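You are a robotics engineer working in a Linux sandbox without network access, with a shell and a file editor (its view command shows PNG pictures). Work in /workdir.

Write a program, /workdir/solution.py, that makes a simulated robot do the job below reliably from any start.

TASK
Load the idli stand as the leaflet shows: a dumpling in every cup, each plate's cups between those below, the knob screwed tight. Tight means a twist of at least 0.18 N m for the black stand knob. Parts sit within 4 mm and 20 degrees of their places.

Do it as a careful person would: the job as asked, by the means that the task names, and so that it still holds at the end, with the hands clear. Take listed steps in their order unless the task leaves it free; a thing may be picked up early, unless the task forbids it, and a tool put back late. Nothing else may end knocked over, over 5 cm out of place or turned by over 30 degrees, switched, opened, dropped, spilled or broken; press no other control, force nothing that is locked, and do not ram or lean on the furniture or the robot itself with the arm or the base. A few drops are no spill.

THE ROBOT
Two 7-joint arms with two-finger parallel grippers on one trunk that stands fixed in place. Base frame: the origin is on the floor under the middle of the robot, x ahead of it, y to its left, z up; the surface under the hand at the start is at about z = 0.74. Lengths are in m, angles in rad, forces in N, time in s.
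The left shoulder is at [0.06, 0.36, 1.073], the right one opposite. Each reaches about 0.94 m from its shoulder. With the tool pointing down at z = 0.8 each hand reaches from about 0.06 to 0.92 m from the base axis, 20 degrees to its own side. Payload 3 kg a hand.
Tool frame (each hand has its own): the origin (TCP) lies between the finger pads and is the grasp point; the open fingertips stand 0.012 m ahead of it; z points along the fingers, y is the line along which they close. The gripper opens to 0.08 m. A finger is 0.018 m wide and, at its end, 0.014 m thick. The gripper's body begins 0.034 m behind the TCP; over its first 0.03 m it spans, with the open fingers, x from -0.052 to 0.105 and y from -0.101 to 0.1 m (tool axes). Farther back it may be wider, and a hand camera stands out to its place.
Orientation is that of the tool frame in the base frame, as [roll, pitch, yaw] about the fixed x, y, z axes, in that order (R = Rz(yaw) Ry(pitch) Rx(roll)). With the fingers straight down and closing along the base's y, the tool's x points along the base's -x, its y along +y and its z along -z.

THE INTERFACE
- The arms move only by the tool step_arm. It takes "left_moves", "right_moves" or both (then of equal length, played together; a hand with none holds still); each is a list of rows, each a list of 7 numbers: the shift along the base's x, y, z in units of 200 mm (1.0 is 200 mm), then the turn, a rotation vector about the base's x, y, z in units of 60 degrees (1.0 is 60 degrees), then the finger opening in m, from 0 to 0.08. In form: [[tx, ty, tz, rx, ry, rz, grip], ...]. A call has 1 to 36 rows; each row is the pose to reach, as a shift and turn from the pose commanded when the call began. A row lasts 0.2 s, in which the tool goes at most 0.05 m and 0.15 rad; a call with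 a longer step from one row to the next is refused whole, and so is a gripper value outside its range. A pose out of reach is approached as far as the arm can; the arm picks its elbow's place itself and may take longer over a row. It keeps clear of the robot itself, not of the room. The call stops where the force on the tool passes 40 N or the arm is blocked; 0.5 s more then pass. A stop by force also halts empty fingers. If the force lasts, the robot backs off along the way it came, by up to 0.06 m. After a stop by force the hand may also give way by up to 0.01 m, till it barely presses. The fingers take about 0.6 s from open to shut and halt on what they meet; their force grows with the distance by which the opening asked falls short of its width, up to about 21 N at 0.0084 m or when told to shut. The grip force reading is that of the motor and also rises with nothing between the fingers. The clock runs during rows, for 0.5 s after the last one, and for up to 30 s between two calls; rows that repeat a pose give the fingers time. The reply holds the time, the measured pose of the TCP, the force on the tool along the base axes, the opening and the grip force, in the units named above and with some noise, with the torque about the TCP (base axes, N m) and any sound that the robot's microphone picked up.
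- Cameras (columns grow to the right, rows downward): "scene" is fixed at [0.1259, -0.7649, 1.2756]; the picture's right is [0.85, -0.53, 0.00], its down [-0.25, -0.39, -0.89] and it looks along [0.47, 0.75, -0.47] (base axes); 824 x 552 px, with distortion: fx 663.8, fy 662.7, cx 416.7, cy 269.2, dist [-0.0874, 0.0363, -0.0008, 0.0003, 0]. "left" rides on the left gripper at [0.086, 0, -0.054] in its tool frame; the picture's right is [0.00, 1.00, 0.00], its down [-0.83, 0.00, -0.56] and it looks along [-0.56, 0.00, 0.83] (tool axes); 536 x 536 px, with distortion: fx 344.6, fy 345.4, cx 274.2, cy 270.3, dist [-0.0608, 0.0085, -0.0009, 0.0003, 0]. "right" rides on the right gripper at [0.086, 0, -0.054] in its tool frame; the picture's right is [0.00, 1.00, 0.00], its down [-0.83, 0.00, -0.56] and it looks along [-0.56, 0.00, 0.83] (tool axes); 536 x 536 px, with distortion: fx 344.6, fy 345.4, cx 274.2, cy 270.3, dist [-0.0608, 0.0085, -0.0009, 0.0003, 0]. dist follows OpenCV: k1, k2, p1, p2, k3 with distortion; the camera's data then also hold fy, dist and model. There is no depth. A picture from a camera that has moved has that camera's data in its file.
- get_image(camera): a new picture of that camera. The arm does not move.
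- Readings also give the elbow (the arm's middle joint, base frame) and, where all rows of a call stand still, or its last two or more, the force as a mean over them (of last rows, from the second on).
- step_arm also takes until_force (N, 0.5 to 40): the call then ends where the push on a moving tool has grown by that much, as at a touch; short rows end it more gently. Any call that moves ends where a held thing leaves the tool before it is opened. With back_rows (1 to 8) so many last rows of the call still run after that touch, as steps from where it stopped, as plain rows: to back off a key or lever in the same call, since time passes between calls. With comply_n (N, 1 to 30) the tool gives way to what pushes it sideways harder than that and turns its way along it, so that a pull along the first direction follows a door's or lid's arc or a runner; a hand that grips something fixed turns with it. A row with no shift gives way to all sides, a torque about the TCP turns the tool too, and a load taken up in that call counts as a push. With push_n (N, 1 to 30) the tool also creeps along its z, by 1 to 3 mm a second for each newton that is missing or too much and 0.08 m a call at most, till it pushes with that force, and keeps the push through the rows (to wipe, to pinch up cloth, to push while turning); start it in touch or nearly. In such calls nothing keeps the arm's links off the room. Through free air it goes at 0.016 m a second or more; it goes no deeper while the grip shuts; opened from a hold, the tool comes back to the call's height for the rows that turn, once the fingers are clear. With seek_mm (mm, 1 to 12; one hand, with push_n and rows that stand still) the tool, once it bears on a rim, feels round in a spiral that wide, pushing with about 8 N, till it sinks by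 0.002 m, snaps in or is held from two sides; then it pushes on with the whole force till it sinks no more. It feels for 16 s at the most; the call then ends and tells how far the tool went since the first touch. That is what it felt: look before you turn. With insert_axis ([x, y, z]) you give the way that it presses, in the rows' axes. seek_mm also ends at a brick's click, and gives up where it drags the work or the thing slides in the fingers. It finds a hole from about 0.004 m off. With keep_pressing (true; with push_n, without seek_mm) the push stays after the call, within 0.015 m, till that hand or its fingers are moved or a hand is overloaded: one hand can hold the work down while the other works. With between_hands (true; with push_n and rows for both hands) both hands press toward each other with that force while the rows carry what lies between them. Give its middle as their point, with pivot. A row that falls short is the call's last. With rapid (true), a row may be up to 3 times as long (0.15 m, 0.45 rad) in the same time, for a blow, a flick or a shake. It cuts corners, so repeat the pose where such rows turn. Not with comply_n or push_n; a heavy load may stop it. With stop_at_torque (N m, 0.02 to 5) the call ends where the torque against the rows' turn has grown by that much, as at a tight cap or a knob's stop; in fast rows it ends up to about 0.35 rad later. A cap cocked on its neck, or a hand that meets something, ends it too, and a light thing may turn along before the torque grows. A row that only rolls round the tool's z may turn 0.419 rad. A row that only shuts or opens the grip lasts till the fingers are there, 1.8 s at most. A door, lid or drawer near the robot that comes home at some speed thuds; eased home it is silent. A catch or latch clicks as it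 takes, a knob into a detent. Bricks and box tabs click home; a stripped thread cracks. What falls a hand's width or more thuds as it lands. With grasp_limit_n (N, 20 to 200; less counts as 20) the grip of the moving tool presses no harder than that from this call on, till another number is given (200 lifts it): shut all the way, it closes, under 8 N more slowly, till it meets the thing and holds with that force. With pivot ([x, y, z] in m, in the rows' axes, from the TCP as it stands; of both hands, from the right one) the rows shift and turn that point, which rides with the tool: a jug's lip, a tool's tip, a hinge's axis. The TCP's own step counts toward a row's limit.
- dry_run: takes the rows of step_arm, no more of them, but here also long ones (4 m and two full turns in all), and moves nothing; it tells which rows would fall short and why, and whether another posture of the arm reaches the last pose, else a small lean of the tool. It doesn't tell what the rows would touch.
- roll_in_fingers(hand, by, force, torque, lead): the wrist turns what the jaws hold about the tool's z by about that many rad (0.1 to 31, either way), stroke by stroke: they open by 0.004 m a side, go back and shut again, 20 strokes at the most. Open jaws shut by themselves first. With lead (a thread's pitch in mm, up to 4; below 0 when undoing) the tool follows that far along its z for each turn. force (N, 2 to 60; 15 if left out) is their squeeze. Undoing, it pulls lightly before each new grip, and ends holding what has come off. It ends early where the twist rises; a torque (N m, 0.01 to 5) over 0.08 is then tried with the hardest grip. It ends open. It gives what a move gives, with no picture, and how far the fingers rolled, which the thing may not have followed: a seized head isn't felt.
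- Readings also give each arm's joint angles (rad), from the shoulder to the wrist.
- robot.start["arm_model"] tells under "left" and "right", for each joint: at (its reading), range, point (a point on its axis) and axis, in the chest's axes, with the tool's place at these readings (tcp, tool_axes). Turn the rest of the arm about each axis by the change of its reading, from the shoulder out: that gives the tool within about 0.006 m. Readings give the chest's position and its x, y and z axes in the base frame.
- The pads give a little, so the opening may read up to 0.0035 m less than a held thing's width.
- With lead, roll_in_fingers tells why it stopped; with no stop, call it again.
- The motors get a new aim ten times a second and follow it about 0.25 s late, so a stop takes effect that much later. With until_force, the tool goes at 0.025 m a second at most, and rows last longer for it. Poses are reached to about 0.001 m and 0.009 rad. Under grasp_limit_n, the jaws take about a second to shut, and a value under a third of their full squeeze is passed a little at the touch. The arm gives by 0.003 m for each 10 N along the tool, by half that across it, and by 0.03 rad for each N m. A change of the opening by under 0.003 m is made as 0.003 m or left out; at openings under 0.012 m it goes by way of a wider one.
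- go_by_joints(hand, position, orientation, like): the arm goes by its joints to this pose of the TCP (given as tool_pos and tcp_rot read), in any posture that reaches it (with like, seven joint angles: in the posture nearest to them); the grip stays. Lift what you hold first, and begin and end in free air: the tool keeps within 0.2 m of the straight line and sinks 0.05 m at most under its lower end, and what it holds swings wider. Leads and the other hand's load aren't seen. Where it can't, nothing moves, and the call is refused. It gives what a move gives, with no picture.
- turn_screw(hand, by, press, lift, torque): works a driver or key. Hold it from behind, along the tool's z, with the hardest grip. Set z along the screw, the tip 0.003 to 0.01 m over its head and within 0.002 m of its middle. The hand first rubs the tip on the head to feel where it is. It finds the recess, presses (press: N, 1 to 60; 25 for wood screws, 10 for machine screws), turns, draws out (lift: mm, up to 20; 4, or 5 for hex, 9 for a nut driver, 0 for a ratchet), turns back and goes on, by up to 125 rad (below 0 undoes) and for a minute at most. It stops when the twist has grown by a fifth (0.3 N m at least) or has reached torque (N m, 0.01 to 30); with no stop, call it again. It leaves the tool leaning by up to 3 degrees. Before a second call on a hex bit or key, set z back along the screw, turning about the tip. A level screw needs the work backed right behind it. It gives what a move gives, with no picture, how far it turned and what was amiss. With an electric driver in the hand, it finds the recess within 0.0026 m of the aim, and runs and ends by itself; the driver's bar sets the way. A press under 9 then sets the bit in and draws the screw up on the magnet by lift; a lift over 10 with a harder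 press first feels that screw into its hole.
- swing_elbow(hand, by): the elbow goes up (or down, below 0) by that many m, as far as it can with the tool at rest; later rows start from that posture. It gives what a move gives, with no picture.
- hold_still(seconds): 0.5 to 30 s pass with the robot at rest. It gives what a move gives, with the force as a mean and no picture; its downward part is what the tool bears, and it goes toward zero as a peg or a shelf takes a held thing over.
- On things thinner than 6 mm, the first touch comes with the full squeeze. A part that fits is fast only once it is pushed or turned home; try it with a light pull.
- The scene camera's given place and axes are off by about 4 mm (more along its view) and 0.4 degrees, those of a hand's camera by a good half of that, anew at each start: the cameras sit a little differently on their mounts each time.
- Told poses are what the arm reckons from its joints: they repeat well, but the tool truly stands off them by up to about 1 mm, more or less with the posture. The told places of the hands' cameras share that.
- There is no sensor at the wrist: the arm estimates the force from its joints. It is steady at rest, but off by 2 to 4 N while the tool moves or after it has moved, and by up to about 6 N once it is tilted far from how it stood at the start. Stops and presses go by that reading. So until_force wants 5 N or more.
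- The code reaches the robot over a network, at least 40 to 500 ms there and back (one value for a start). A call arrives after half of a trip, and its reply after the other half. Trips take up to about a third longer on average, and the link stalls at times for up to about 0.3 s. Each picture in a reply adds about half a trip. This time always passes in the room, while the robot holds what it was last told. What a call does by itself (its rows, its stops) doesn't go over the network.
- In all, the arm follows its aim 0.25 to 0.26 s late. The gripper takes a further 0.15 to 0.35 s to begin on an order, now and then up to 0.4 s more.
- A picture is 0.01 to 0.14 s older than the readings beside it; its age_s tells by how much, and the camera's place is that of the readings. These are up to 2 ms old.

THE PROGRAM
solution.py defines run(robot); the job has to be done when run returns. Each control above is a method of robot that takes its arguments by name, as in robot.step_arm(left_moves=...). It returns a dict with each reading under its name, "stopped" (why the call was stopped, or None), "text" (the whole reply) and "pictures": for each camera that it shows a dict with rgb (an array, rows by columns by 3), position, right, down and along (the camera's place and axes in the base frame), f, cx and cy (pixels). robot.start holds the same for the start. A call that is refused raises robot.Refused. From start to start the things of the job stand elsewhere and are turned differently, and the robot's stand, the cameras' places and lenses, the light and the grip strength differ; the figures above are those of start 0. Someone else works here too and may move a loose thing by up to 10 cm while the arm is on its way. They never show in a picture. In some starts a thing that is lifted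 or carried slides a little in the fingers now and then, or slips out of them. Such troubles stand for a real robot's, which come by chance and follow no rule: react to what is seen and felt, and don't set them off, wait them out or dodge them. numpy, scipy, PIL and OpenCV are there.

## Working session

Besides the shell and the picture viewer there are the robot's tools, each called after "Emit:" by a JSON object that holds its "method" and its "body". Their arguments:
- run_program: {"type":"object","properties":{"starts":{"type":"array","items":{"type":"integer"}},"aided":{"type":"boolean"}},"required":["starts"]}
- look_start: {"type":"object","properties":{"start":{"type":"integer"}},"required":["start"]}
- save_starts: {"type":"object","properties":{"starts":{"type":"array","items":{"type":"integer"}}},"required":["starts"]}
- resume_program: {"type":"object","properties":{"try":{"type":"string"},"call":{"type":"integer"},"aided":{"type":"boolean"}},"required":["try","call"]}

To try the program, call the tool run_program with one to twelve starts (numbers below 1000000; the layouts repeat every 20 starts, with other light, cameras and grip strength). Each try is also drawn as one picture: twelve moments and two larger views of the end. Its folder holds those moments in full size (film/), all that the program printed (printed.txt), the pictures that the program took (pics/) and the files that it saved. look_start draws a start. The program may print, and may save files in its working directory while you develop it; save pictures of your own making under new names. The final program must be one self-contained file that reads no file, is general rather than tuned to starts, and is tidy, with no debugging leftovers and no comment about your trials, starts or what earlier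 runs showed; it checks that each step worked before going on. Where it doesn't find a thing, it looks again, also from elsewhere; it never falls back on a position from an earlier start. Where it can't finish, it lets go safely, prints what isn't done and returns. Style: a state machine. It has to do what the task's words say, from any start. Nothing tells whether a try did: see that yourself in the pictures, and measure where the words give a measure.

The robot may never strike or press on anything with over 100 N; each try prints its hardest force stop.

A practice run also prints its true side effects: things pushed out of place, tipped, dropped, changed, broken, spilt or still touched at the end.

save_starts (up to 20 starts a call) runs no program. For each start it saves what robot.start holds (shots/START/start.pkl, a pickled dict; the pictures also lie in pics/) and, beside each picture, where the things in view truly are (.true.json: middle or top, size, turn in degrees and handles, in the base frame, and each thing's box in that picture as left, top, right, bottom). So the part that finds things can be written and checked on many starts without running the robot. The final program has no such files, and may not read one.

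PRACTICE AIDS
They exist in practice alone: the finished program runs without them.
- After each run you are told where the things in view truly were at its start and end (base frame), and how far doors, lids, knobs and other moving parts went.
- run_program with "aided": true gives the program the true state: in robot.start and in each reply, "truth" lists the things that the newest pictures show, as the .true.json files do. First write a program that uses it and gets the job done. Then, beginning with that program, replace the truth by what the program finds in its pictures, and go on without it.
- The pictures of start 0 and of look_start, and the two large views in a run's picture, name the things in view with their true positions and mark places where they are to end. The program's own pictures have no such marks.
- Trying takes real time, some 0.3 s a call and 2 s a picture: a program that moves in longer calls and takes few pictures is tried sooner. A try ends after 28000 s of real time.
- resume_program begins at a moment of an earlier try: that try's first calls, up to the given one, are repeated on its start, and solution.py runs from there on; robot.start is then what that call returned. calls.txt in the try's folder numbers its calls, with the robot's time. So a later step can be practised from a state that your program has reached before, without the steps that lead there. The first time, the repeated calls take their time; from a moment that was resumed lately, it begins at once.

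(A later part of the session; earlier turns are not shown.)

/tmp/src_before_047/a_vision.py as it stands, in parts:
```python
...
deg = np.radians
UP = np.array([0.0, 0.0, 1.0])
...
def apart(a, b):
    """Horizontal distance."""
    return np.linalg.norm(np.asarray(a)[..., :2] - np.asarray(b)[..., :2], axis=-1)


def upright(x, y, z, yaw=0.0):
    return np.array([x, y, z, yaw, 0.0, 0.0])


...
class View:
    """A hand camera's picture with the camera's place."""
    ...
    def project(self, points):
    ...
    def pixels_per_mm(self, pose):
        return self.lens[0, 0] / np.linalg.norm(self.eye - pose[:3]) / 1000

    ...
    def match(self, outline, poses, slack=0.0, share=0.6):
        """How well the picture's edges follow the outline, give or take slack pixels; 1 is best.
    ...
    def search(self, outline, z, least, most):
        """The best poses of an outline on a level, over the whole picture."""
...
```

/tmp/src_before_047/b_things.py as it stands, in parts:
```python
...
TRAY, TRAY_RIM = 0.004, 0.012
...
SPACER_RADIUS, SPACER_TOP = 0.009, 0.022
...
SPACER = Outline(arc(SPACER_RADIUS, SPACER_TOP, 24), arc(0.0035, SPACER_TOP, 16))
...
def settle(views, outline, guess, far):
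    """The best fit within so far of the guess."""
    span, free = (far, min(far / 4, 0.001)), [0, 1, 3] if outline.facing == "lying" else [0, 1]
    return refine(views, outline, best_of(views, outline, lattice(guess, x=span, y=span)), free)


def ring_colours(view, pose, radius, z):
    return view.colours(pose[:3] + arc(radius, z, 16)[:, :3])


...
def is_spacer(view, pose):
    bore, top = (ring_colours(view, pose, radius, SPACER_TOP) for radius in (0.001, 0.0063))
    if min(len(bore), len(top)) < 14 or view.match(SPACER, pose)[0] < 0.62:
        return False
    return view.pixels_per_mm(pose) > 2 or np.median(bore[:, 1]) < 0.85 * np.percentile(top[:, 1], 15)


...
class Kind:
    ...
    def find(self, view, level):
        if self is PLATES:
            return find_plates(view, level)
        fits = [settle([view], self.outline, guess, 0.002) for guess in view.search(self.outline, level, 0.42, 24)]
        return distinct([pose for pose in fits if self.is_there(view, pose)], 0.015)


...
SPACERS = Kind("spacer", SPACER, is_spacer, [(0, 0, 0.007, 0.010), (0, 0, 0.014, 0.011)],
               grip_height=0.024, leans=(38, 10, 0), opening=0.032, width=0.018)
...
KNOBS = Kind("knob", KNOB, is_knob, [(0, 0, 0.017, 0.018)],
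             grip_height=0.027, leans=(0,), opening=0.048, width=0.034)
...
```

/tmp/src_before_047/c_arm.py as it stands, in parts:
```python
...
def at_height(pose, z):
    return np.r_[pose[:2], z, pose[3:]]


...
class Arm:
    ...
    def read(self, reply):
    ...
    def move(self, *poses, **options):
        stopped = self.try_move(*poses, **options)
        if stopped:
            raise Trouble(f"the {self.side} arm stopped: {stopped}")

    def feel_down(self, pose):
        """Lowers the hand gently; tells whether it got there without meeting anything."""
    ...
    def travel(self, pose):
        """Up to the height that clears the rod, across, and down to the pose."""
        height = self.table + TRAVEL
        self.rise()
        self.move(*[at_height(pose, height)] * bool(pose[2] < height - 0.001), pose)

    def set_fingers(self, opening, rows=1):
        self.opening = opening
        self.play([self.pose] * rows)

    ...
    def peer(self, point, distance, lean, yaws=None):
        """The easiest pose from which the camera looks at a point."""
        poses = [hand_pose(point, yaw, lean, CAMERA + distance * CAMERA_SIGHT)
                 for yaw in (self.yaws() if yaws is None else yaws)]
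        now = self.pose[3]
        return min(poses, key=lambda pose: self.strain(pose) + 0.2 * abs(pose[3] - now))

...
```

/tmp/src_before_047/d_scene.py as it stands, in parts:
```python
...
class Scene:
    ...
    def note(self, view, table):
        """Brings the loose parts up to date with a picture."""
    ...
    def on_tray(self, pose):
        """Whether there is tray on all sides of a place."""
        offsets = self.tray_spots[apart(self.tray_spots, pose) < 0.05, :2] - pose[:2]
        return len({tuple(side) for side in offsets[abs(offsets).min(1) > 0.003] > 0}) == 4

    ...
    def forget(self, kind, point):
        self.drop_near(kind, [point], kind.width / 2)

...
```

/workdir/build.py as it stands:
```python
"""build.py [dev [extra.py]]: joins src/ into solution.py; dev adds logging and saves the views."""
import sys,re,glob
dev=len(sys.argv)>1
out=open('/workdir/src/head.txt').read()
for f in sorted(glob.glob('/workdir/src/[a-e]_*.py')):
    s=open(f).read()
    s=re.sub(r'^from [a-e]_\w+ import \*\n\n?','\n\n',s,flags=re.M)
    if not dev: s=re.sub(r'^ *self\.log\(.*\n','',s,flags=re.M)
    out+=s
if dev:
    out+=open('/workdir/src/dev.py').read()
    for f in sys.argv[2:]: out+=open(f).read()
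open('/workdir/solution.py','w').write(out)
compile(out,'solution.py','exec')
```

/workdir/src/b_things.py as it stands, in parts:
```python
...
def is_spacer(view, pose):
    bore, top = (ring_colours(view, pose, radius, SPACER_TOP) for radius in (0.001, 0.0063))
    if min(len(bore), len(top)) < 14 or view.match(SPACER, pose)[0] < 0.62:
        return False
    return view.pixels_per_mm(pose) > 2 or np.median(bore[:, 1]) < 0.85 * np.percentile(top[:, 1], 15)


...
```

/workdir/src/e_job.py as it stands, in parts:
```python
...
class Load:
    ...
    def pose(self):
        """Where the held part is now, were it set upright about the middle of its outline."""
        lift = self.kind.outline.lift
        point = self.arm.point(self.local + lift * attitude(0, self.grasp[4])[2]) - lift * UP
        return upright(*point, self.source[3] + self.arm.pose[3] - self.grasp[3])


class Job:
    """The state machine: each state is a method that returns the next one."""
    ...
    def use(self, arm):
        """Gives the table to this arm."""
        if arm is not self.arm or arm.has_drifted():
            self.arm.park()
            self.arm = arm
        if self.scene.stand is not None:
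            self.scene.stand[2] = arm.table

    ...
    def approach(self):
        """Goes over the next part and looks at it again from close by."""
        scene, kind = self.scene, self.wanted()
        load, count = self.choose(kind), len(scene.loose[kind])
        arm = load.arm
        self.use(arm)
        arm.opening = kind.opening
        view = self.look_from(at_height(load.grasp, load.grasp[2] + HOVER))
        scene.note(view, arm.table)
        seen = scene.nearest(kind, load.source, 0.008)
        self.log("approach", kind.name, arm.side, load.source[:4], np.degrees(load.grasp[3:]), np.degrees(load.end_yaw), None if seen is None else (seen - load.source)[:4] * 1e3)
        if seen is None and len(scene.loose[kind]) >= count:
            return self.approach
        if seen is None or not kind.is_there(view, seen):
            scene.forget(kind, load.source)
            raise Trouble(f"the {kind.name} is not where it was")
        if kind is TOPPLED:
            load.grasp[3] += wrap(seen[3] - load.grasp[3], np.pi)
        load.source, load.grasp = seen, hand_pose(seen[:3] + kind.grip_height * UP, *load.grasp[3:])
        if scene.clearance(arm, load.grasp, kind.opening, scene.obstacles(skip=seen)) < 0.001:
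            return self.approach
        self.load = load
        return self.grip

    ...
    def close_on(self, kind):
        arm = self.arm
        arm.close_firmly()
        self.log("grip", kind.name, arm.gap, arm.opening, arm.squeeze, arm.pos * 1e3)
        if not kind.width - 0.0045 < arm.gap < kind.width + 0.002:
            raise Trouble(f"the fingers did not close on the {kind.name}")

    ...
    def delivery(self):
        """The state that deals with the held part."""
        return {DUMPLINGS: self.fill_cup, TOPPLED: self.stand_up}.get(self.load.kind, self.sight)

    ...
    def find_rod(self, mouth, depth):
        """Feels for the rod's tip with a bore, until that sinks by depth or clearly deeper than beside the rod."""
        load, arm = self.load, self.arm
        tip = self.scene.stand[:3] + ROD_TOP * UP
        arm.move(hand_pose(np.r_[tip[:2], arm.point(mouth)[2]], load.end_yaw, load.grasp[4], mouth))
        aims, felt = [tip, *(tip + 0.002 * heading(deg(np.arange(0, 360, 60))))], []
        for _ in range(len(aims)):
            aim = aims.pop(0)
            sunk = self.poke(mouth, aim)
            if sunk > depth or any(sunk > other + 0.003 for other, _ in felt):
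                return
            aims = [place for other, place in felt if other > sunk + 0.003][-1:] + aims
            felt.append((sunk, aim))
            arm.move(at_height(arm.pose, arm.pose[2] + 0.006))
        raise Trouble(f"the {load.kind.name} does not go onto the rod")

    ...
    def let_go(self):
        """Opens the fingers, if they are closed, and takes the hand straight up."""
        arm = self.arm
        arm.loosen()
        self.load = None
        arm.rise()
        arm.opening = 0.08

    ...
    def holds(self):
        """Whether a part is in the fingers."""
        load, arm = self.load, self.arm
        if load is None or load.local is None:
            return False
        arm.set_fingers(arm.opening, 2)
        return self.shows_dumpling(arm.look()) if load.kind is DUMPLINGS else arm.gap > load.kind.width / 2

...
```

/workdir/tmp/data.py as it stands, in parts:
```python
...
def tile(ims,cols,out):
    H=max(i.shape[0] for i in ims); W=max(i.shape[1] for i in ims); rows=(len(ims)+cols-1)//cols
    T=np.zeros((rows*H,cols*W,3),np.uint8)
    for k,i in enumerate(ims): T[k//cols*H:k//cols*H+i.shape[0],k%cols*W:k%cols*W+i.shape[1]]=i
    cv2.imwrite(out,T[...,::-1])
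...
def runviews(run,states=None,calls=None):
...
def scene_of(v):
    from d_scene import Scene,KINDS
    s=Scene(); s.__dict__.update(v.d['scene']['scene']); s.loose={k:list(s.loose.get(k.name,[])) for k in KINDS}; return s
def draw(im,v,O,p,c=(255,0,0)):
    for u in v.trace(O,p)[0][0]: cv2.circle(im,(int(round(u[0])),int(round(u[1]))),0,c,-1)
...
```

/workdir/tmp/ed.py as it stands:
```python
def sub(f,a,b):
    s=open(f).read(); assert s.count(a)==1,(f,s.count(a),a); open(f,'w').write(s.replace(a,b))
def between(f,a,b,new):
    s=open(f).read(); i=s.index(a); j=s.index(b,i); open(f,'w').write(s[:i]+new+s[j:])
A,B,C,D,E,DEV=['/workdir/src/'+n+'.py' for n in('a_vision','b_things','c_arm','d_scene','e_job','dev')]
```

```bash
cd /workdir; cat > tmp/t60.py <<'E'
from data import *
from e_job import *
ims=[]
for v in runviews('048_start103',calls=[154,180]):
    s=scene_of(v); src=min(s.loose[SPACERS],key=lambda p:apart(p,(0.44,0.033)))
    for name,p in (('tray',min(SPACERS.find(v,v.table+TRAY),key=lambda p:apart(p,src))),):
        q=settle([v],SPACER,p-upright(0,0,TRAY),0.005)
        print(p[:3],v.match(SPACER,p),q[:3],v.match(SPACER,q),v.pixels_per_mm(q),s.on_tray(p),is_spacer(v,q),[len(ring_colours(v,q,r,SPACER_TOP)) for r in(0.001,0.0063)])
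    im=v.picture['rgb'].copy(); u=v.project(q[:3]+0.02*UP).astype(int); a=im[max(u[1]-67,0):u[1]+67,u[0]-67:u[0]+67].copy(); draw(im,v,SPACER,q); b=im[max(u[1]-67,0):u[1]+67,u[0]-67:u[0]+67]
    ims+=[v.picture['rgb'],cv2.resize(a,None,fx=4,fy=4),cv2.resize(b,None,fx=4,fy=4)]
tile(ims,3,'/workdir/tmp/o.png')
ims=[v.picture['rgb'] for v in runviews('048_start119') if 451<v.d['call']<476]
tile(ims,4,'/workdir/tmp/o2.png'); print(len(ims))
E
python tmp/t60.py
```

```text
[0.44102449 0.03255577 0.744323  ] [0.74811605] [0.44012587 0.03276426 0.740323  ] [0.75976472] 1.965880860484894 False False [16, 16]
[0.44113106 0.03226751 0.744323  ] [0.72753959] [0.44020236 0.03246842 0.740323  ] [0.72422441] 1.9635468445201365 False False [16, 16]
10
```

View /workdir/tmp/o.png

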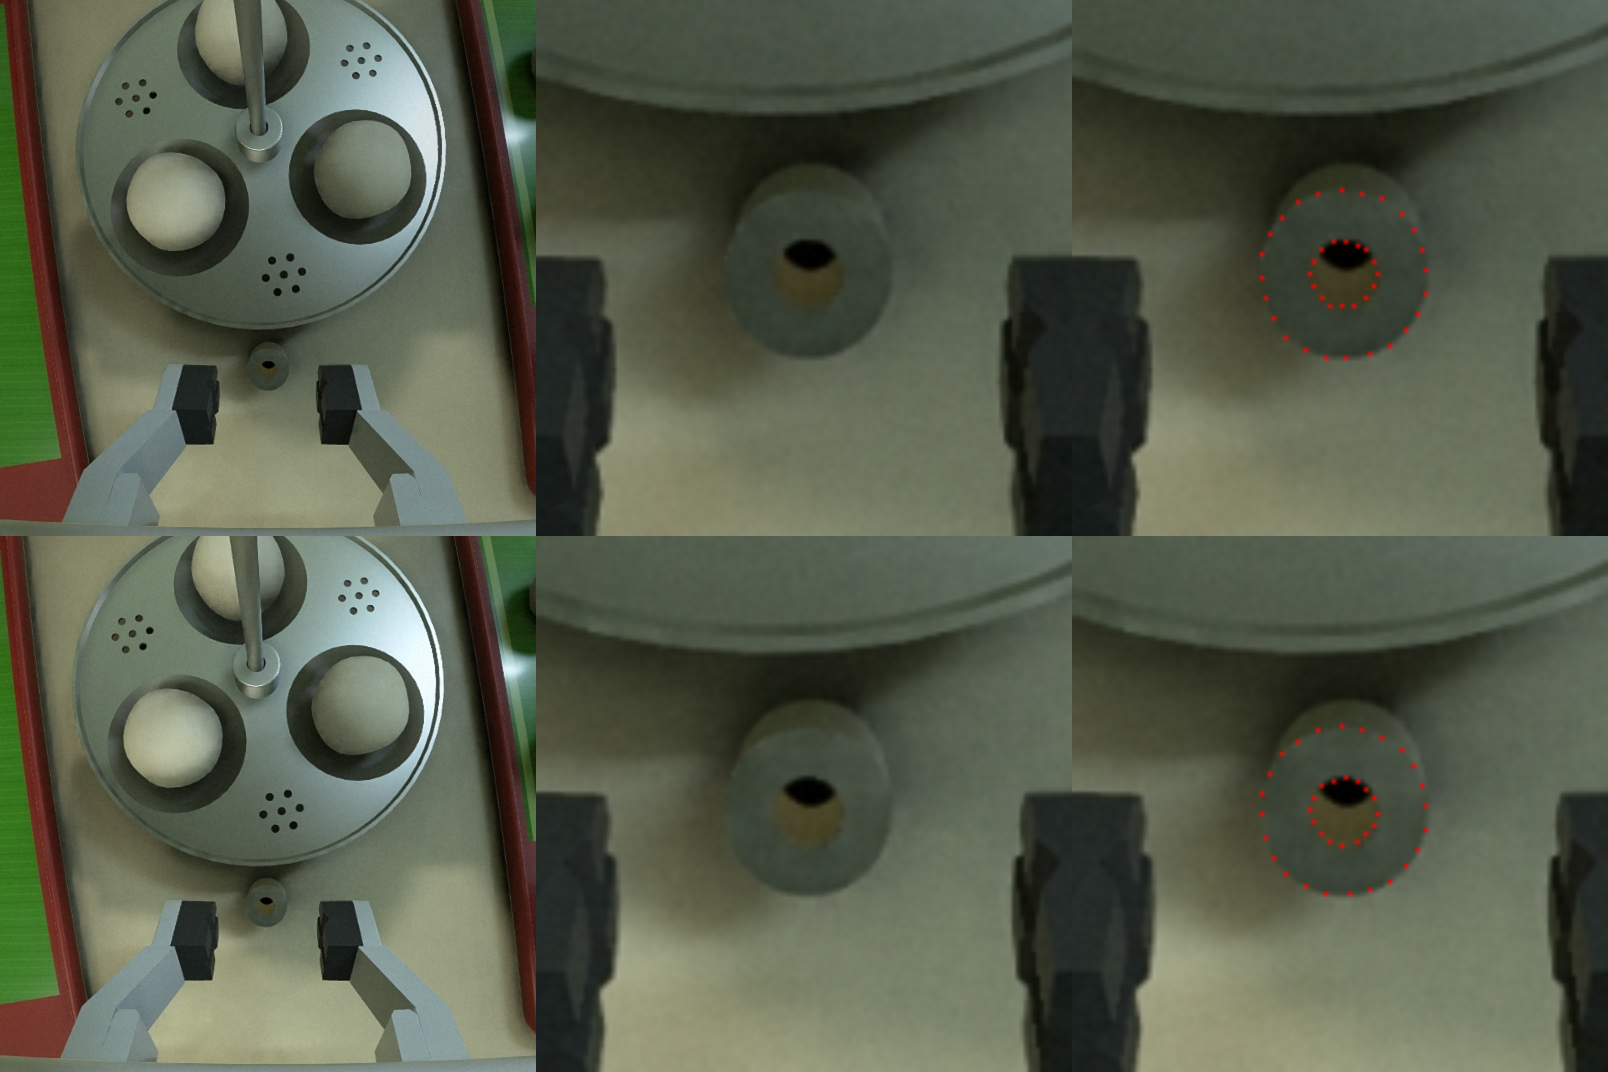

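View /workdir/tmp/o2.png

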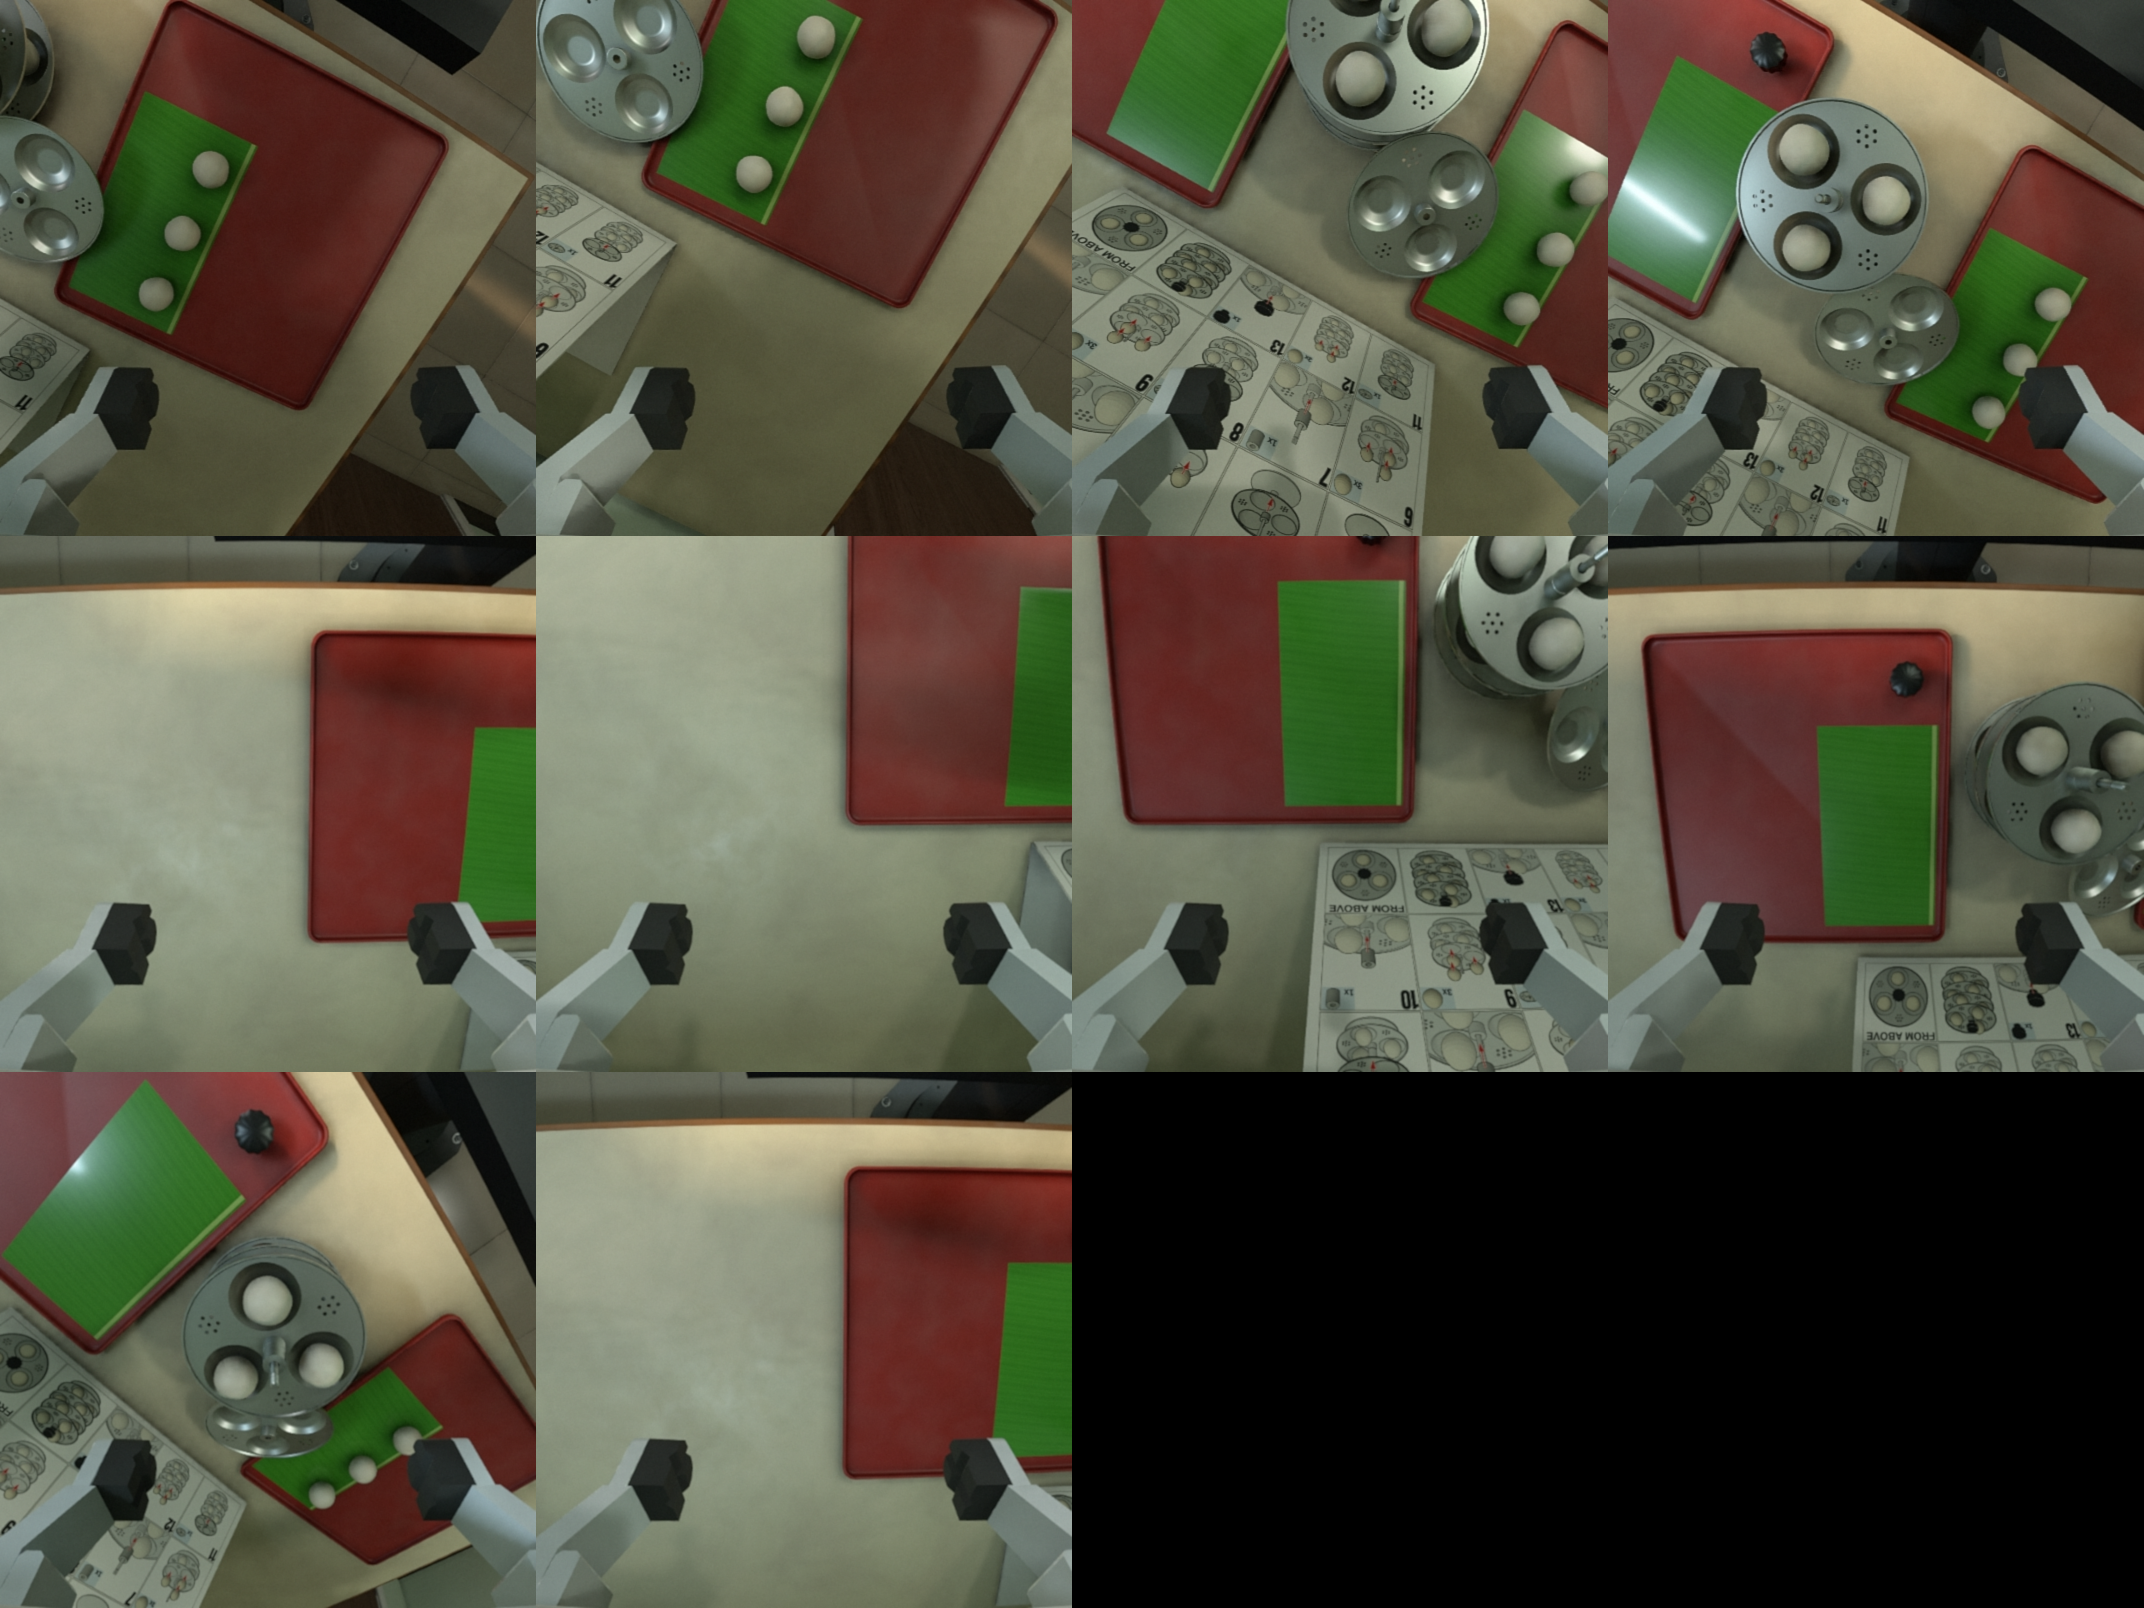

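```bash
cd /workdir; python - <<'E'
import glob,re,numpy as np
num=lambda l:[float(x) for x in re.findall(r'-?\d+\.?\d*(?:e-?\d+)?',l)]
for kind in('plate','spacer'):
    R=[]
    for f in sorted(glob.glob('runs/0[34]*/log.txt')):
        for l in open(f):
            if f' load {kind} [' in l:
                n=num(l)
                if len(n)==8: R.append((f.split('/')[1],n))
    A=np.array([n for _,n in R]); print(kind,len(A),'median',np.median(A[:,1:],0),'sd',A[:,1:].std(0).round(2))
    m=np.median(A,0)
    for f,n in R:
        n=np.array(n)
        if abs(n[1]-m[1])>2 or abs(n[3]-m[3])>2.5 or abs(n[5:7]).max()>4 or abs(n[4])>8: print('  ',f,n)
E
for r in 028_start6:223 036_start4:437 036_start6:339 041_start15:56 042_start26:218 048_start119:182; do d=${r%:*}; c=${r#*:}; echo == $d; grep -B3 -E "^ *$c +! grip" runs/$d/log.txt | cut -c1-130 | head -3; done; grep -H "not in the fingers" runs/*/log.txt | cut -c1-120
```

```text
plate 119 median [ 0.0607 -0.0585 -0.405  -0.143   0.0859 -0.0531  0.773 ] sd [0.58 0.47 0.95 2.98 0.49 0.58 0.11]
   041_start14 [ 1.53e+02 -2.81e-01 -5.59e-02  6.59e+00  2.62e+00 -1.47e-01 -1.85e-01
  7.25e-01]
   042_start18 [58.     0.207  0.266  2.35  -4.16   1.06  -0.1    0.848]
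   042_start19 [170.      2.17   -0.805   0.591  -6.78   -0.488   0.718   0.69 ]
   042_start19 [ 2.79e+02  1.22e-01 -4.08e-01  3.95e+00  6.93e+00 -1.21e-01  1.28e-01
  7.19e-01]
   042_start20 [ 4.58e+02  2.70e-01 -4.58e-01  2.25e+00 -1.73e+00 -1.40e-01 -9.22e-02
  7.71e-01]
   048_start101 [ 4.37e+02 -2.23e+00 -4.06e-01 -1.16e+00 -1.43e-01  2.01e-01 -1.40e+00
  7.27e-01]
   048_start103 [57.     0.867  0.646 -0.343 11.2    0.431 -0.414  0.751]
spacer 85 median [ 0.234 -0.104 -0.882  0.     0.     0.     0.83 ] sd [0.54 0.48 0.67 0.   0.   0.   0.09]
== 028_start6
 215 inspect spacer dz -0.5069 yaw 4.372 at [551 -52.5] [0.866] [0.768 0.872 0.796] off [1.38 1.48 1.9] collar 0.6219 knob 0.08455
 218 approach plate right [0.477 -0.384 0.741 0.23] [50 38] 101.2 [-0.103 3.46 3.75 0.533]
 222 grip plate 0.0182 0 25.4 [477 -381 774]
== 036_start4
 430 q left [0.023 -0.246 0.459 2.38 0.283 1.04 1.19]
 432 approach spacer left [0.331 0.398 0.744 0] [-5 38] -5 [0.64 -0.231 0 0]
 436 grip spacer 0.017 0 34.6 [332 397 768]
== 036_start6
 332 q right [0.487 0.054 0.061 2.05 -0.052 1.18 -0.311]
 334 approach plate right [0.649 -0.388 0.743 0.749] [85 38] 102.7 [0.956 2.07 1.37 4.68]
 338 grip plate 0.0185 0 25.4 [650 -387 773]
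== 041_start15
  51 approach plate left [0.646 0.413 0.742 0.526] [85 38] 54.86 [0.776 -1.91 2.38 1.98]
  55 grip plate 0.0183 0 30.8 [646 411 772]
  55 down plate 0.0183 0 30.8 0.6 [-0.212 0.0812 -0.773]
== 042_start26
 213 approach spacer left [0.442 0.166 0.743 0] [-70 38] -125 [1.22 0.424 0 0]
 217 grip spacer 0.0159 0 44.8 [443 167 767]
 217 down spacer 0.0159 0 44.8 -0.2 [0.0129 -0.0181 0.112]
== 048_start119
 177 approach plate right [0.554 -0.284 0.749 0.789] [-30 38] -14.54 [2.31 -2.74 -4.23 -1.91]
 181 grip plate 0.0173 0 29.6 [556 -288 774]
 181 down plate 0.0173 0 29.6 1.8 [0.0168 -0.57 0.352]
runs/028_start4/log.txt: 104 TROUBLE fill_cup: the dumpling is not in the fingers
runs/028_start4/log.txt: 135 TROUBLE fill_cup: the dumpling is not in the fingers
runs/028_start4/log.txt: 258 TROUBLE fill_cup: the dumpling is not in the fingers
runs/028_start4/log.txt: 288 TROUBLE fill_cup: the dumpling is not in the fingers
runs/028_start4/log.txt: 334 TROUBLE fill_cup: the dumpling is not in the fingers
runs/028_start4/log.txt: 392 TROUBLE fill_cup: the dumpling is not in the fingers
runs/028_start4/log.txt: 423 TROUBLE fill_cup: the dumpling is not in the fingers
runs/028_start4/log.txt: 453 TROUBLE fill_cup: the dumpling is not in the fingers
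runs/028_start4/log.txt: 677 TROUBLE fill_cup: the dumpling is not in the fingers
runs/028_start6/log.txt:  76 TROUBLE fill_cup: the dumpling is not in the fingers
runs/028_start6/log.txt: 140 TROUBLE fill_cup: the dumpling is not in the fingers
runs/028_start6/log.txt: 299 TROUBLE fill_cup: the dumpling is not in the fingers
runs/028_start6/log.txt: 386 TROUBLE fill_cup: the dumpling is not in the fingers
runs/028_start6/log.txt: 497 TROUBLE fill_cup: the dumpling is not in the fingers
runs/028_start6/log.txt: 527 TROUBLE fill_cup: the dumpling is not in the fingers
runs/036_start11/log.txt: 366 TROUBLE fill_cup: the dumpling is not in the fingers
runs/036_start11/log.txt: 437 TROUBLE fill_cup: the dumpling is not in the fingers
runs/036_start11/log.txt: 473 TROUBLE fill_cup: the dumpling is not in the fingers
runs/036_start11/log.txt: 509 TROUBLE fill_cup: the dumpling is not in the fingers
```

```bash
cd /workdir; python - <<'E'
import glob,re,numpy as np
num=lambda l:[float(x) for x in re.findall(r'-?\d+\.?\d*(?:e-?\d+)?',l)]
A=[];B=[];C=[];O=[]
for f in sorted(glob.glob('runs/048*/log.txt')):
    L=open(f).read().splitlines()
    for i,l in enumerate(L):
        if ' true dumpling' in l:
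            n=num(l.split('plate')[0])[1:]
            if len(n)==3 and max(n)<20: A+=n
        if ' centre [' in l: B.append(num(l)[1:])
        if ' centred [' in l: C.append(num(l)[1:])
        if 'centre:' in l or 'straighten' in l: print(f,l)
        if ' inspect dumpling' in l and l.endswith('1110'): O+=num(re.search(r'off \[(.*?)\]',l).group(1))
print(np.sort(A).round(1)); print(np.sort(O).round(1)); B=np.array(B); print(B.mean(0),B.std(0),abs(B).max(0)); C=np.array(C); print(np.linalg.norm(C,axis=1).max())
E
grep -E "centre|inspect|true|twist" runs/048_start117/log.txt | tail -45 | grep -v twist | cut -c1-170
```

```text
runs/048_start101/log.txt  282 straighten 0 [-1.49 4.11 0] [80 0] [-0.7 -2.3 -0.4 -0.7 -1.5 0.6 1.6 2.1]
[0.  0.  0.5 0.5 0.5 0.5 0.5 0.5 0.6 0.6 0.7 0.8 0.8 0.8 0.9 1.  1.  1.
 1.1 1.1 1.1 1.1 1.2 1.3 1.4 1.4 1.5 1.5 1.6 1.7 1.8 2.1 2.1]
[0.1 0.3 0.4 0.4 0.4 0.4 0.4 0.4 0.6 0.6 0.6 0.6 0.7 0.7 0.7 0.7 0.7 0.8
 0.8 0.8 0.8 0.8 0.8 0.8 0.9 0.9 0.9 1.  1.  1.  1.  1.  1.1 1.1 1.2 1.2
 1.2 1.2 1.2 1.2 1.4 1.4 1.4 1.5 1.6 1.6 1.6 1.7 1.7 1.8 1.8 1.8 1.8 1.8
 1.9 1.9 2.  2.  2.  2.2 2.7 2.8 4.4]
[ 0.14527333  0.          0.03176167  0.00129    -0.03127667] [0.75678252 0.         0.16525429 0.73431521 0.84156064] [2.29  0.    0.482 2.59  2.67 ]
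0.6800889647685809
 504 centred [-0.267 -0.59]
 509 inspect dumpling dz -1.781 yaw -61.85 at [539 -39.1] [0.715] [0.823 0.245 0.325] off [0.514 0 0] collar 0.0876 knob 0.2653 1000
 509 true dumpling [2.23] plate [538 -40 890] -151 4
 529 centre [0.583 0 0.125] [0.191 -0.692]
 530 centred [-0.124 0.0216]
 535 inspect dumpling dz -0.3074 yaw -61.03 at [538 -38.8] [0.856] [0.835 0.0819 0.892] off [0.217 0 1.53] collar 0.08125 knob 0.2687 1010
 535 true dumpling [0.825 2.66] plate [538 -39 890] -151 0
 555 centre [-0.281 0 -0.0592] [0.018 -0.673]
 555 centred [0.018 -0.673]
 560 inspect dumpling dz -0.7485 yaw -60.97 at [538 -38.8] [0.9] [0.72 0.872 0.74] off [1.58 0.655 1.96] collar 0.1312 knob 0.2512 1110
 560 true dumpling [1.63 2.14 0.72] plate [538 -39 890] -151 0
 584 inspect None dz -1.33 yaw -64.71 at [538 -40.8] [0.783] [0.892 0.766 0.705] off [1.29 0.652 1.13] collar -0.07124 knob 0.8194 1111
 584 true None [1.66 2.01 0.241] plate [538 -40 890] -155 0
 654 inspect None dz -1.128 yaw -75.88 at [539 -38.9] [0.831] [0.751 0.772 0.884] off [0.789 0.696 1.6] collar -0.01607 knob 0.8297 1111
 654 true None [1.52 3.13 0.783] plate [539 -38 890] -166 0
```

```bash
cd /workdir; awk '$1>=240 && $1<=290' runs/048_start101/log.txt | cut -c1-170
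```

```text
 240 centre [-0.572 0 -0.121] [0.36 0.418]
 240 centred [0.36 0.418]
 245 inspect dumpling dz -0.08031 yaw 59.06 at [594 128] [0.77] [0.0801 0.892 0.811] off [0 1.15 1.78] collar 0.02323 knob 0.2238 0110
 245 true dumpling [] plate [594 129 810] -30 2
 245 q right [0.808 0.564 -0.049 1.42 0.147 1.24 0.89]
 247 approach dumpling right [0.513 -0.0419 0.744 0] [35 12] 35 [3.03 -1.43 0 0]
 259 wedge [-0.7 1.5 1.4 2.3 0.7 0 1 1.1]
 259 grip dumpling 0.0354 0.0364 1.4 1.9 [0.0747 0.218 0.494]
 260 plan 4.19
 262 held 0.5398 0.0352 1.4 [0.112 2.43]
 262 cup 0 0 [80 0] [-0.216 -0.167 0]
 265 centre [0.0392 0 0] [0.249 -0.165]
 265 centred [0.249 -0.165]
 270 inspect dumpling dz 0.03831 yaw 59.45 at [595 128] [0.844] [0.797 0.887 0.834] off [4.37 0.94 1.89] collar 0.0007679 knob 0.2641 1110
 270 true dumpling [] plate [594 129 810] -30 0
 270 plan 4.153
 282 straighten 0 [-1.49 4.11 0] [80 0] [-0.7 -2.3 -0.4 -0.7 -1.5 0.6 1.6 2.1]
 288 inspect dumpling dz 0.1786 yaw 59.29 at [594 128] [0.865] [0.799 0.894 0.815] off [1.75 0.917 1.89] collar -0.02907 knob 0.2678 1110
 288 true dumpling [] plate [594 128 810] -30 0
 288 q right [0.796 0.539 -0.047 1.45 0.105 1.26 0.543]
 290   ! approach go_by_joints None [] []
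```

```bash
cd /workdir; python - <<'E'
import sys; sys.path.insert(0,'tmp')
from ed import *
sub(B,"view.pixels_per_mm(pose) > 2 or","view.pixels_per_mm(pose) > 1.5 or")
sub(E,'''        if seen is None or not kind.is_there(view, seen):
            scene.forget(kind, load.source)
''','''        if seen is None or (seen is load.source and not kind.is_there(view, seen)):
            scene.forget(kind, load.source)
            self.failed_grasps.append(load.grasp)
''')
sub(E,'''        load, arm = self.load, self.arm
        if self.holds():
            self.use(arm)
            load.tries += 1
            return self.put_back if load.tries > 2 else self.delivery()
        if load:
            self.failed_grasps.append(load.grasp)
''','''        load, arm = self.load, self.arm
        if load:
            self.failed_grasps.append(load.grasp)
        if self.holds():
            self.use(arm)
            load.tries += 1
            return self.put_back if load.tries > 2 else self.delivery()
''')
E
cat > tmp/x7.py <<'E'

def exp(self):
    state=self.start
    while state!=self.approach: state=state()
    rng=np.random.default_rng(int(self.scene.stand[0]*1e6))
    for kind,n in ((KNOBS,4),):
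        self.wanted=lambda:kind
        for _ in range(n):
            state=self.approach
            while state!=self.grip: state=state()
            load,arm=self.load,self.arm
            arm.feel_down(load.grasp); self.close_on(kind); h=rng.choice([0.07,0.09,0.11])
            arm.move(at_height(arm.pose,arm.pose[2]+h)); arm.set_fingers(arm.gap+0.006); arm.set_fingers(arm.opening,3); arm.gripping=False; self.let_go()
            self.scene.forget(kind,load.source)
            arm.travel(arm.peer(load.source[:3],0.25,deg(24))); r=arm.robot.get_image(camera=arm.side); v=View(r['pictures'][arm.side],arm.pos,arm.axes,arm.gap,arm.mount)
            T=[t for t in r['truth'] if 'knob' in t['name']]
            print('drop',h,[(np.round((np.array(t['centre'])-load.source[:3])*1e3),t['tilt']) for t in T])
            self.scene.note(v,arm.table)
            if not T or T[0]['tilt']>5 or not self.scene.loose[kind]: break
Job.run=exp
E
python build.py dev tmp/x7.py
```

```text
(no output)
```

Emit:
{"method": "run_program", "body": {"starts": [105,106,107,108], "aided": true}}

```text
start 105: the program ran to its end; ended at 115 s after 60 calls; force stops 0; side effects: none; picture: runs/049_start105/film.png
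truly, at the start (base frame, m): idli stand middle [0.487, 0.059, 0.826], turned -94.0 degrees; idli plate middle [0.37, 0.426, 0.756], turned -90.0 degrees; rice dumpling middle [0.422, 0.299, 0.761], turned -90.0 degrees; rice dumpling middle [0.497, 0.299, 0.761], turned -40.0 degrees; rice dumpling middle [0.572, 0.299, 0.761], turned 10.0 degrees; steel spacer middle [0.332, 0.297, 0.754], turned -90.0 degrees; idli plate middle [0.382, -0.289, 0.756], turned -74.0 degrees; rice dumpling middle [0.433, -0.161, 0.761], turned -69.0 degrees; rice dumpling middle [0.508, -0.161, 0.761], turned -19.0 degrees; rice dumpling middle [0.583, -0.16, 0.761], turned 31.0 degrees; steel spacer middle [0.343, -0.16, 0.754], turned -89.0 degrees; idli plate middle [0.544, 0.426, 0.756], turned -60.0 degrees; rice dumpling middle [0.404, 0.218, 0.761], turned -48.0 degrees; rice dumpling middle [0.495, 0.21, 0.761], turned -25.0 degrees; rice dumpling middle [0.572, 0.229, 0.761], turned 50.0 degrees; steel spacer middle [0.371, 0.081, 0.75], turned 46.0 degrees
truly, at the end (base frame, m): idli stand middle [0.487, 0.059, 0.826], turned -94.0 degrees; idli plate middle [0.37, 0.426, 0.756], turned -90.0 degrees; rice dumpling middle [0.422, 0.299, 0.761], turned -90.0 degrees; rice dumpling middle [0.497, 0.299, 0.761], turned -40.0 degrees; rice dumpling middle [0.572, 0.299, 0.761], turned 10.0 degrees; steel spacer middle [0.332, 0.297, 0.754], turned -90.0 degrees; idli plate middle [0.382, -0.289, 0.756], turned -74.0 degrees; rice dumpling middle [0.433, -0.161, 0.761], turned -69.0 degrees; rice dumpling middle [0.508, -0.161, 0.761], turned -19.0 degrees; rice dumpling middle [0.583, -0.16, 0.761], turned 31.0 degrees; steel spacer middle [0.343, -0.16, 0.754],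 turned -89.0 degrees; idli plate middle [0.544, 0.426, 0.756], turned -60.0 degrees; rice dumpling middle [0.404, 0.218, 0.761], turned -48.0 degrees; rice dumpling middle [0.495, 0.21, 0.761], turned -25.0 degrees; rice dumpling middle [0.572, 0.229, 0.761], turned 50.0 degrees; steel spacer middle [0.371, 0.081, 0.75], turned 46.0 degrees
drop 0.11 []

start 106: the program ran to its end; ended at 141 s after 59 calls; force stops 0; side effects: none; picture: runs/049_start106/film.png
truly, at the start (base frame, m): idli stand middle [0.553, -0.052, 0.826], turned -96.0 degrees; idli plate middle [0.45, 0.328, 0.756], turned -88.0 degrees; rice dumpling middle [0.506, 0.202, 0.761], turned -88.0 degrees; rice dumpling middle [0.581, 0.205, 0.761], turned -38.0 degrees; rice dumpling middle [0.656, 0.207, 0.761], turned 12.0 degrees; steel spacer middle [0.416, 0.198, 0.754], turned -88.0 degrees; idli plate middle [0.477, -0.381, 0.756], turned -77.0 degrees; rice dumpling middle [0.533, -0.256, 0.761], turned -72.0 degrees; rice dumpling middle [0.608, -0.258, 0.761], turned -22.0 degrees; rice dumpling middle [0.683, -0.261, 0.761], turned 28.0 degrees; steel spacer middle [0.443, -0.251, 0.754], turned -92.0 degrees; idli plate middle [0.624, 0.333, 0.756], turned -58.0 degrees; rice dumpling middle [0.525, 0.126, 0.761], turned -27.0 degrees; rice dumpling middle [0.583, 0.135, 0.761], turned 2.0 degrees; rice dumpling middle [0.658, 0.137, 0.761], turned 52.0 degrees; steel spacer middle [0.443, 0.166, 0.754], turned -97.0 degrees
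truly, at the end (base frame, m): idli stand middle [0.553, -0.052, 0.826], turned -96.0 degrees; idli plate middle [0.45, 0.328, 0.756], turned -88.0 degrees; rice dumpling middle [0.506, 0.202, 0.761], turned -88.0 degrees; rice dumpling middle [0.581, 0.205, 0.761], turned -38.0 degrees; rice dumpling middle [0.656, 0.207, 0.761], turned 12.0 degrees; idli plate middle [0.477, -0.381, 0.756], turned -77.0 degrees; rice dumpling middle [0.533, -0.256, 0.761], turned -72.0 degrees; rice dumpling middle [0.608, -0.258, 0.761], turned -22.0 degrees; rice dumpling middle [0.683, -0.261, 0.761], turned 28.0 degrees; steel spacer middle [0.443, -0.251, 0.754], turned -92.0 degrees; idli plate middle [0.624, 0.333, 0.756], turned -58.0 degrees; rice dumpling middle [0.583, 0.135, 0.761], turned 2.0 degrees; rice dumpling middle [0.658, 0.137, 0.761], turned 52.0 degrees; idli plate middle [0.651, -0.387, 0.756], turned -47.0 degrees; rice dumpling middle [0.535, -0.186, 0.761], turned -32.0 degrees; rice dumpling middle [0.61, -0.188, 0.761], turned 18.0 degrees
drop 0.11 []

start 107: the program ran to its end; ended at 121 s after 60 calls; force stops 0; side effects: none; picture: runs/049_start107/film.png
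truly, at the start (base frame, m): idli stand middle [0.492, 0.068, 0.826], turned -100.0 degrees; idli plate middle [0.433, 0.435, 0.756], turned -92.0 degrees; rice dumpling middle [0.482, 0.306, 0.761], turned -92.0 degrees; rice dumpling middle [0.557, 0.304, 0.761], turned -42.0 degrees; rice dumpling middle [0.632, 0.302, 0.761], turned 8.0 degrees; steel spacer middle [0.392, 0.307, 0.754], turned -92.0 degrees; idli plate middle [0.423, -0.302, 0.756], turned -69.0 degrees; rice dumpling middle [0.461, -0.17, 0.761], turned -64.0 degrees; rice dumpling middle [0.536, -0.162, 0.761], turned -14.0 degrees; rice dumpling middle [0.61, -0.154, 0.761], turned 36.0 degrees; steel spacer middle [0.371, -0.178, 0.754], turned -84.0 degrees; idli plate middle [0.607, 0.43, 0.756], turned -62.0 degrees; rice dumpling middle [0.48, 0.237, 0.761], turned -52.0 degrees; rice dumpling middle [0.555, 0.234, 0.761], turned -2.0 degrees; rice dumpling middle [0.63, 0.232, 0.761], turned 48.0 degrees; steel spacer middle [0.623, 0.146, 0.75], turned -19.0 degrees
truly, at the end (base frame, m): idli stand middle [0.541, 0.1, 0.826], turned -100.0 degrees; idli plate middle [0.433, 0.435, 0.756], turned -92.0 degrees; rice dumpling middle [0.482, 0.306, 0.761], turned -92.0 degrees; rice dumpling middle [0.557, 0.304, 0.761], turned -42.0 degrees; rice dumpling middle [0.632, 0.302, 0.761], turned 8.0 degrees; steel spacer middle [0.392, 0.307, 0.754], turned -92.0 degrees; idli plate middle [0.423, -0.302, 0.756], turned -69.0 degrees; rice dumpling middle [0.461, -0.17, 0.761], turned -64.0 degrees; rice dumpling middle [0.536, -0.162, 0.761], turned -14.0 degrees; rice dumpling middle [0.61, -0.154, 0.761], turned 36.0 degrees; steel spacer middle [0.371, -0.178, 0.754], turned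 -84.0 degrees; idli plate middle [0.607, 0.43, 0.756], turned -62.0 degrees; rice dumpling middle [0.48, 0.237, 0.761], turned -52.0 degrees; rice dumpling middle [0.555, 0.234, 0.761], turned -2.0 degrees; rice dumpling middle [0.63, 0.232, 0.761], turned 48.0 degrees; steel spacer middle [0.623, 0.146, 0.75], turned -19.0 degrees
drop 0.11 []

start 108: the program ran to its end; ended at 116 s after 51 calls; force stops 0; side effects: none; picture: runs/049_start108/film.png
truly, at the start (base frame, m): idli stand middle [0.548, -0.006, 0.826], turned -101.0 degrees; idli plate middle [0.42, 0.376, 0.756], turned -90.0 degrees; rice dumpling middle [0.472, 0.249, 0.761], turned -90.0 degrees; rice dumpling middle [0.547, 0.249, 0.761], turned -40.0 degrees; rice dumpling middle [0.622, 0.249, 0.761], turned 10.0 degrees; steel spacer middle [0.382, 0.247, 0.754], turned -90.0 degrees; idli plate middle [0.42, -0.336, 0.756], turned -75.0 degrees; rice dumpling middle [0.472, -0.209, 0.761], turned -70.0 degrees; rice dumpling middle [0.547, -0.209, 0.761], turned -20.0 degrees; rice dumpling middle [0.622, -0.209, 0.761], turned 30.0 degrees; steel spacer middle [0.382, -0.207, 0.754], turned -90.0 degrees; idli plate middle [0.594, 0.376, 0.756], turned -60.0 degrees; rice dumpling middle [0.472, 0.179, 0.761], turned -50.0 degrees; rice dumpling middle [0.547, 0.179, 0.761], turned 0.0 degrees; rice dumpling middle [0.622, 0.179, 0.761], turned 50.0 degrees; steel spacer middle [0.399, 0.0, 0.75], turned 125.0 degrees
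truly, at the end (base frame, m): idli stand middle [0.548, -0.006, 0.826], turned -101.0 degrees; idli plate middle [0.42, 0.376, 0.756], turned -90.0 degrees; rice dumpling middle [0.472, 0.249, 0.761], turned -90.0 degrees; rice dumpling middle [0.547, 0.249, 0.761], turned -40.0 degrees; rice dumpling middle [0.622, 0.249, 0.761], turned 10.0 degrees; steel spacer middle [0.382, 0.247, 0.754], turned -90.0 degrees; idli plate middle [0.42, -0.336, 0.756], turned -75.0 degrees; rice dumpling middle [0.472, -0.209, 0.761], turned -70.0 degrees; rice dumpling middle [0.547, -0.209, 0.761], turned -20.0 degrees; rice dumpling middle [0.622, -0.209, 0.761], turned 30.0 degrees; steel spacer middle [0.382, -0.207, 0.754], turned -90.0 degrees; idli plate middle [0.594, 0.376, 0.756], turned -60.0 degrees; rice dumpling middle [0.472, 0.179, 0.761], turned -50.0 degrees; rice dumpling middle [0.547, 0.179, 0.761], turned 0.0 degrees; rice dumpling middle [0.622, 0.179, 0.761], turned 50.0 degrees; steel spacer middle [0.399, 0.0, 0.75], turned 125.0 degrees
Traceback (most recent call last):
  File "solution.py", line 1521, in run
    j.run()
    ~~~~~^^
  File "solution.py", line 1533, in exp
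    while state!=self.grip: state=state()
                                  ~~~~~^^
  File "solution.py", line 1496, in g
    try: return f(self)
                ~^^^^^^
  File "solution.py", line 1163, in approach
    raise Trouble(f"the {kind.name} is not where it was")
<run_path>.Trouble: the knob is not where it was
```

```bash
cd /workdir; python - <<'E'
import sys; sys.path.insert(0,'tmp')
from data import *
ims=[]
for s in (105,106,107,108):
    fs=sorted(glob.glob(f'runs/049_start{s}/pics/*.png'),key=lambda f:int(f.split('/')[-1].split('_')[0])); ims.append(cv2.imread(fs[-1])[...,::-1])
tile(ims,2,'tmp/o.png')
E
tail -n 3 runs/049_start10[5-7]/log.txt | cut -c1-200; grep -E "survey|approach" runs/049_start108/log.txt | head -5| cut -c1-200
```

```text
==> runs/049_start105/log.txt <==
  54 grip knob 0.0326 0 40.9 [342 -97.7 771]
  56   ! approach step_arm None ['heard: thud'] [([-1.3, 0.0, -0.2], 0.0387, 0.0, 0.8806)]
cpu 43

==> runs/049_start106/log.txt <==
  53 grip knob 0.0326 0 43.9 [446 -188 773]
  55   ! approach step_arm None ['heard: thud'] [([-1.2, -0.2, -0.1], 0.0386, 0.1, 0.8822)]
cpu 47

==> runs/049_start107/log.txt <==
  51 approach knob right [0.384 -0.108 0.744 0] [40 0] 40 [1.12 1.48 0.51 0]
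  54 grip knob 0.0327 0 32.8 [385 -107 771]
cpu 46
  45 survey {'plate': 4, 'spacer': 3, 'dumpling': 12, 'knob': 2, 'toppled spacer': 0} [0.548 0 0.74] 0.6963
  51 approach knob right [0.545 -0.138 0.744 0] [35 0] 35 None
  51 TROUBLE approach: the knob is not where it was
  File "solution.py", line 1163, in approach
```

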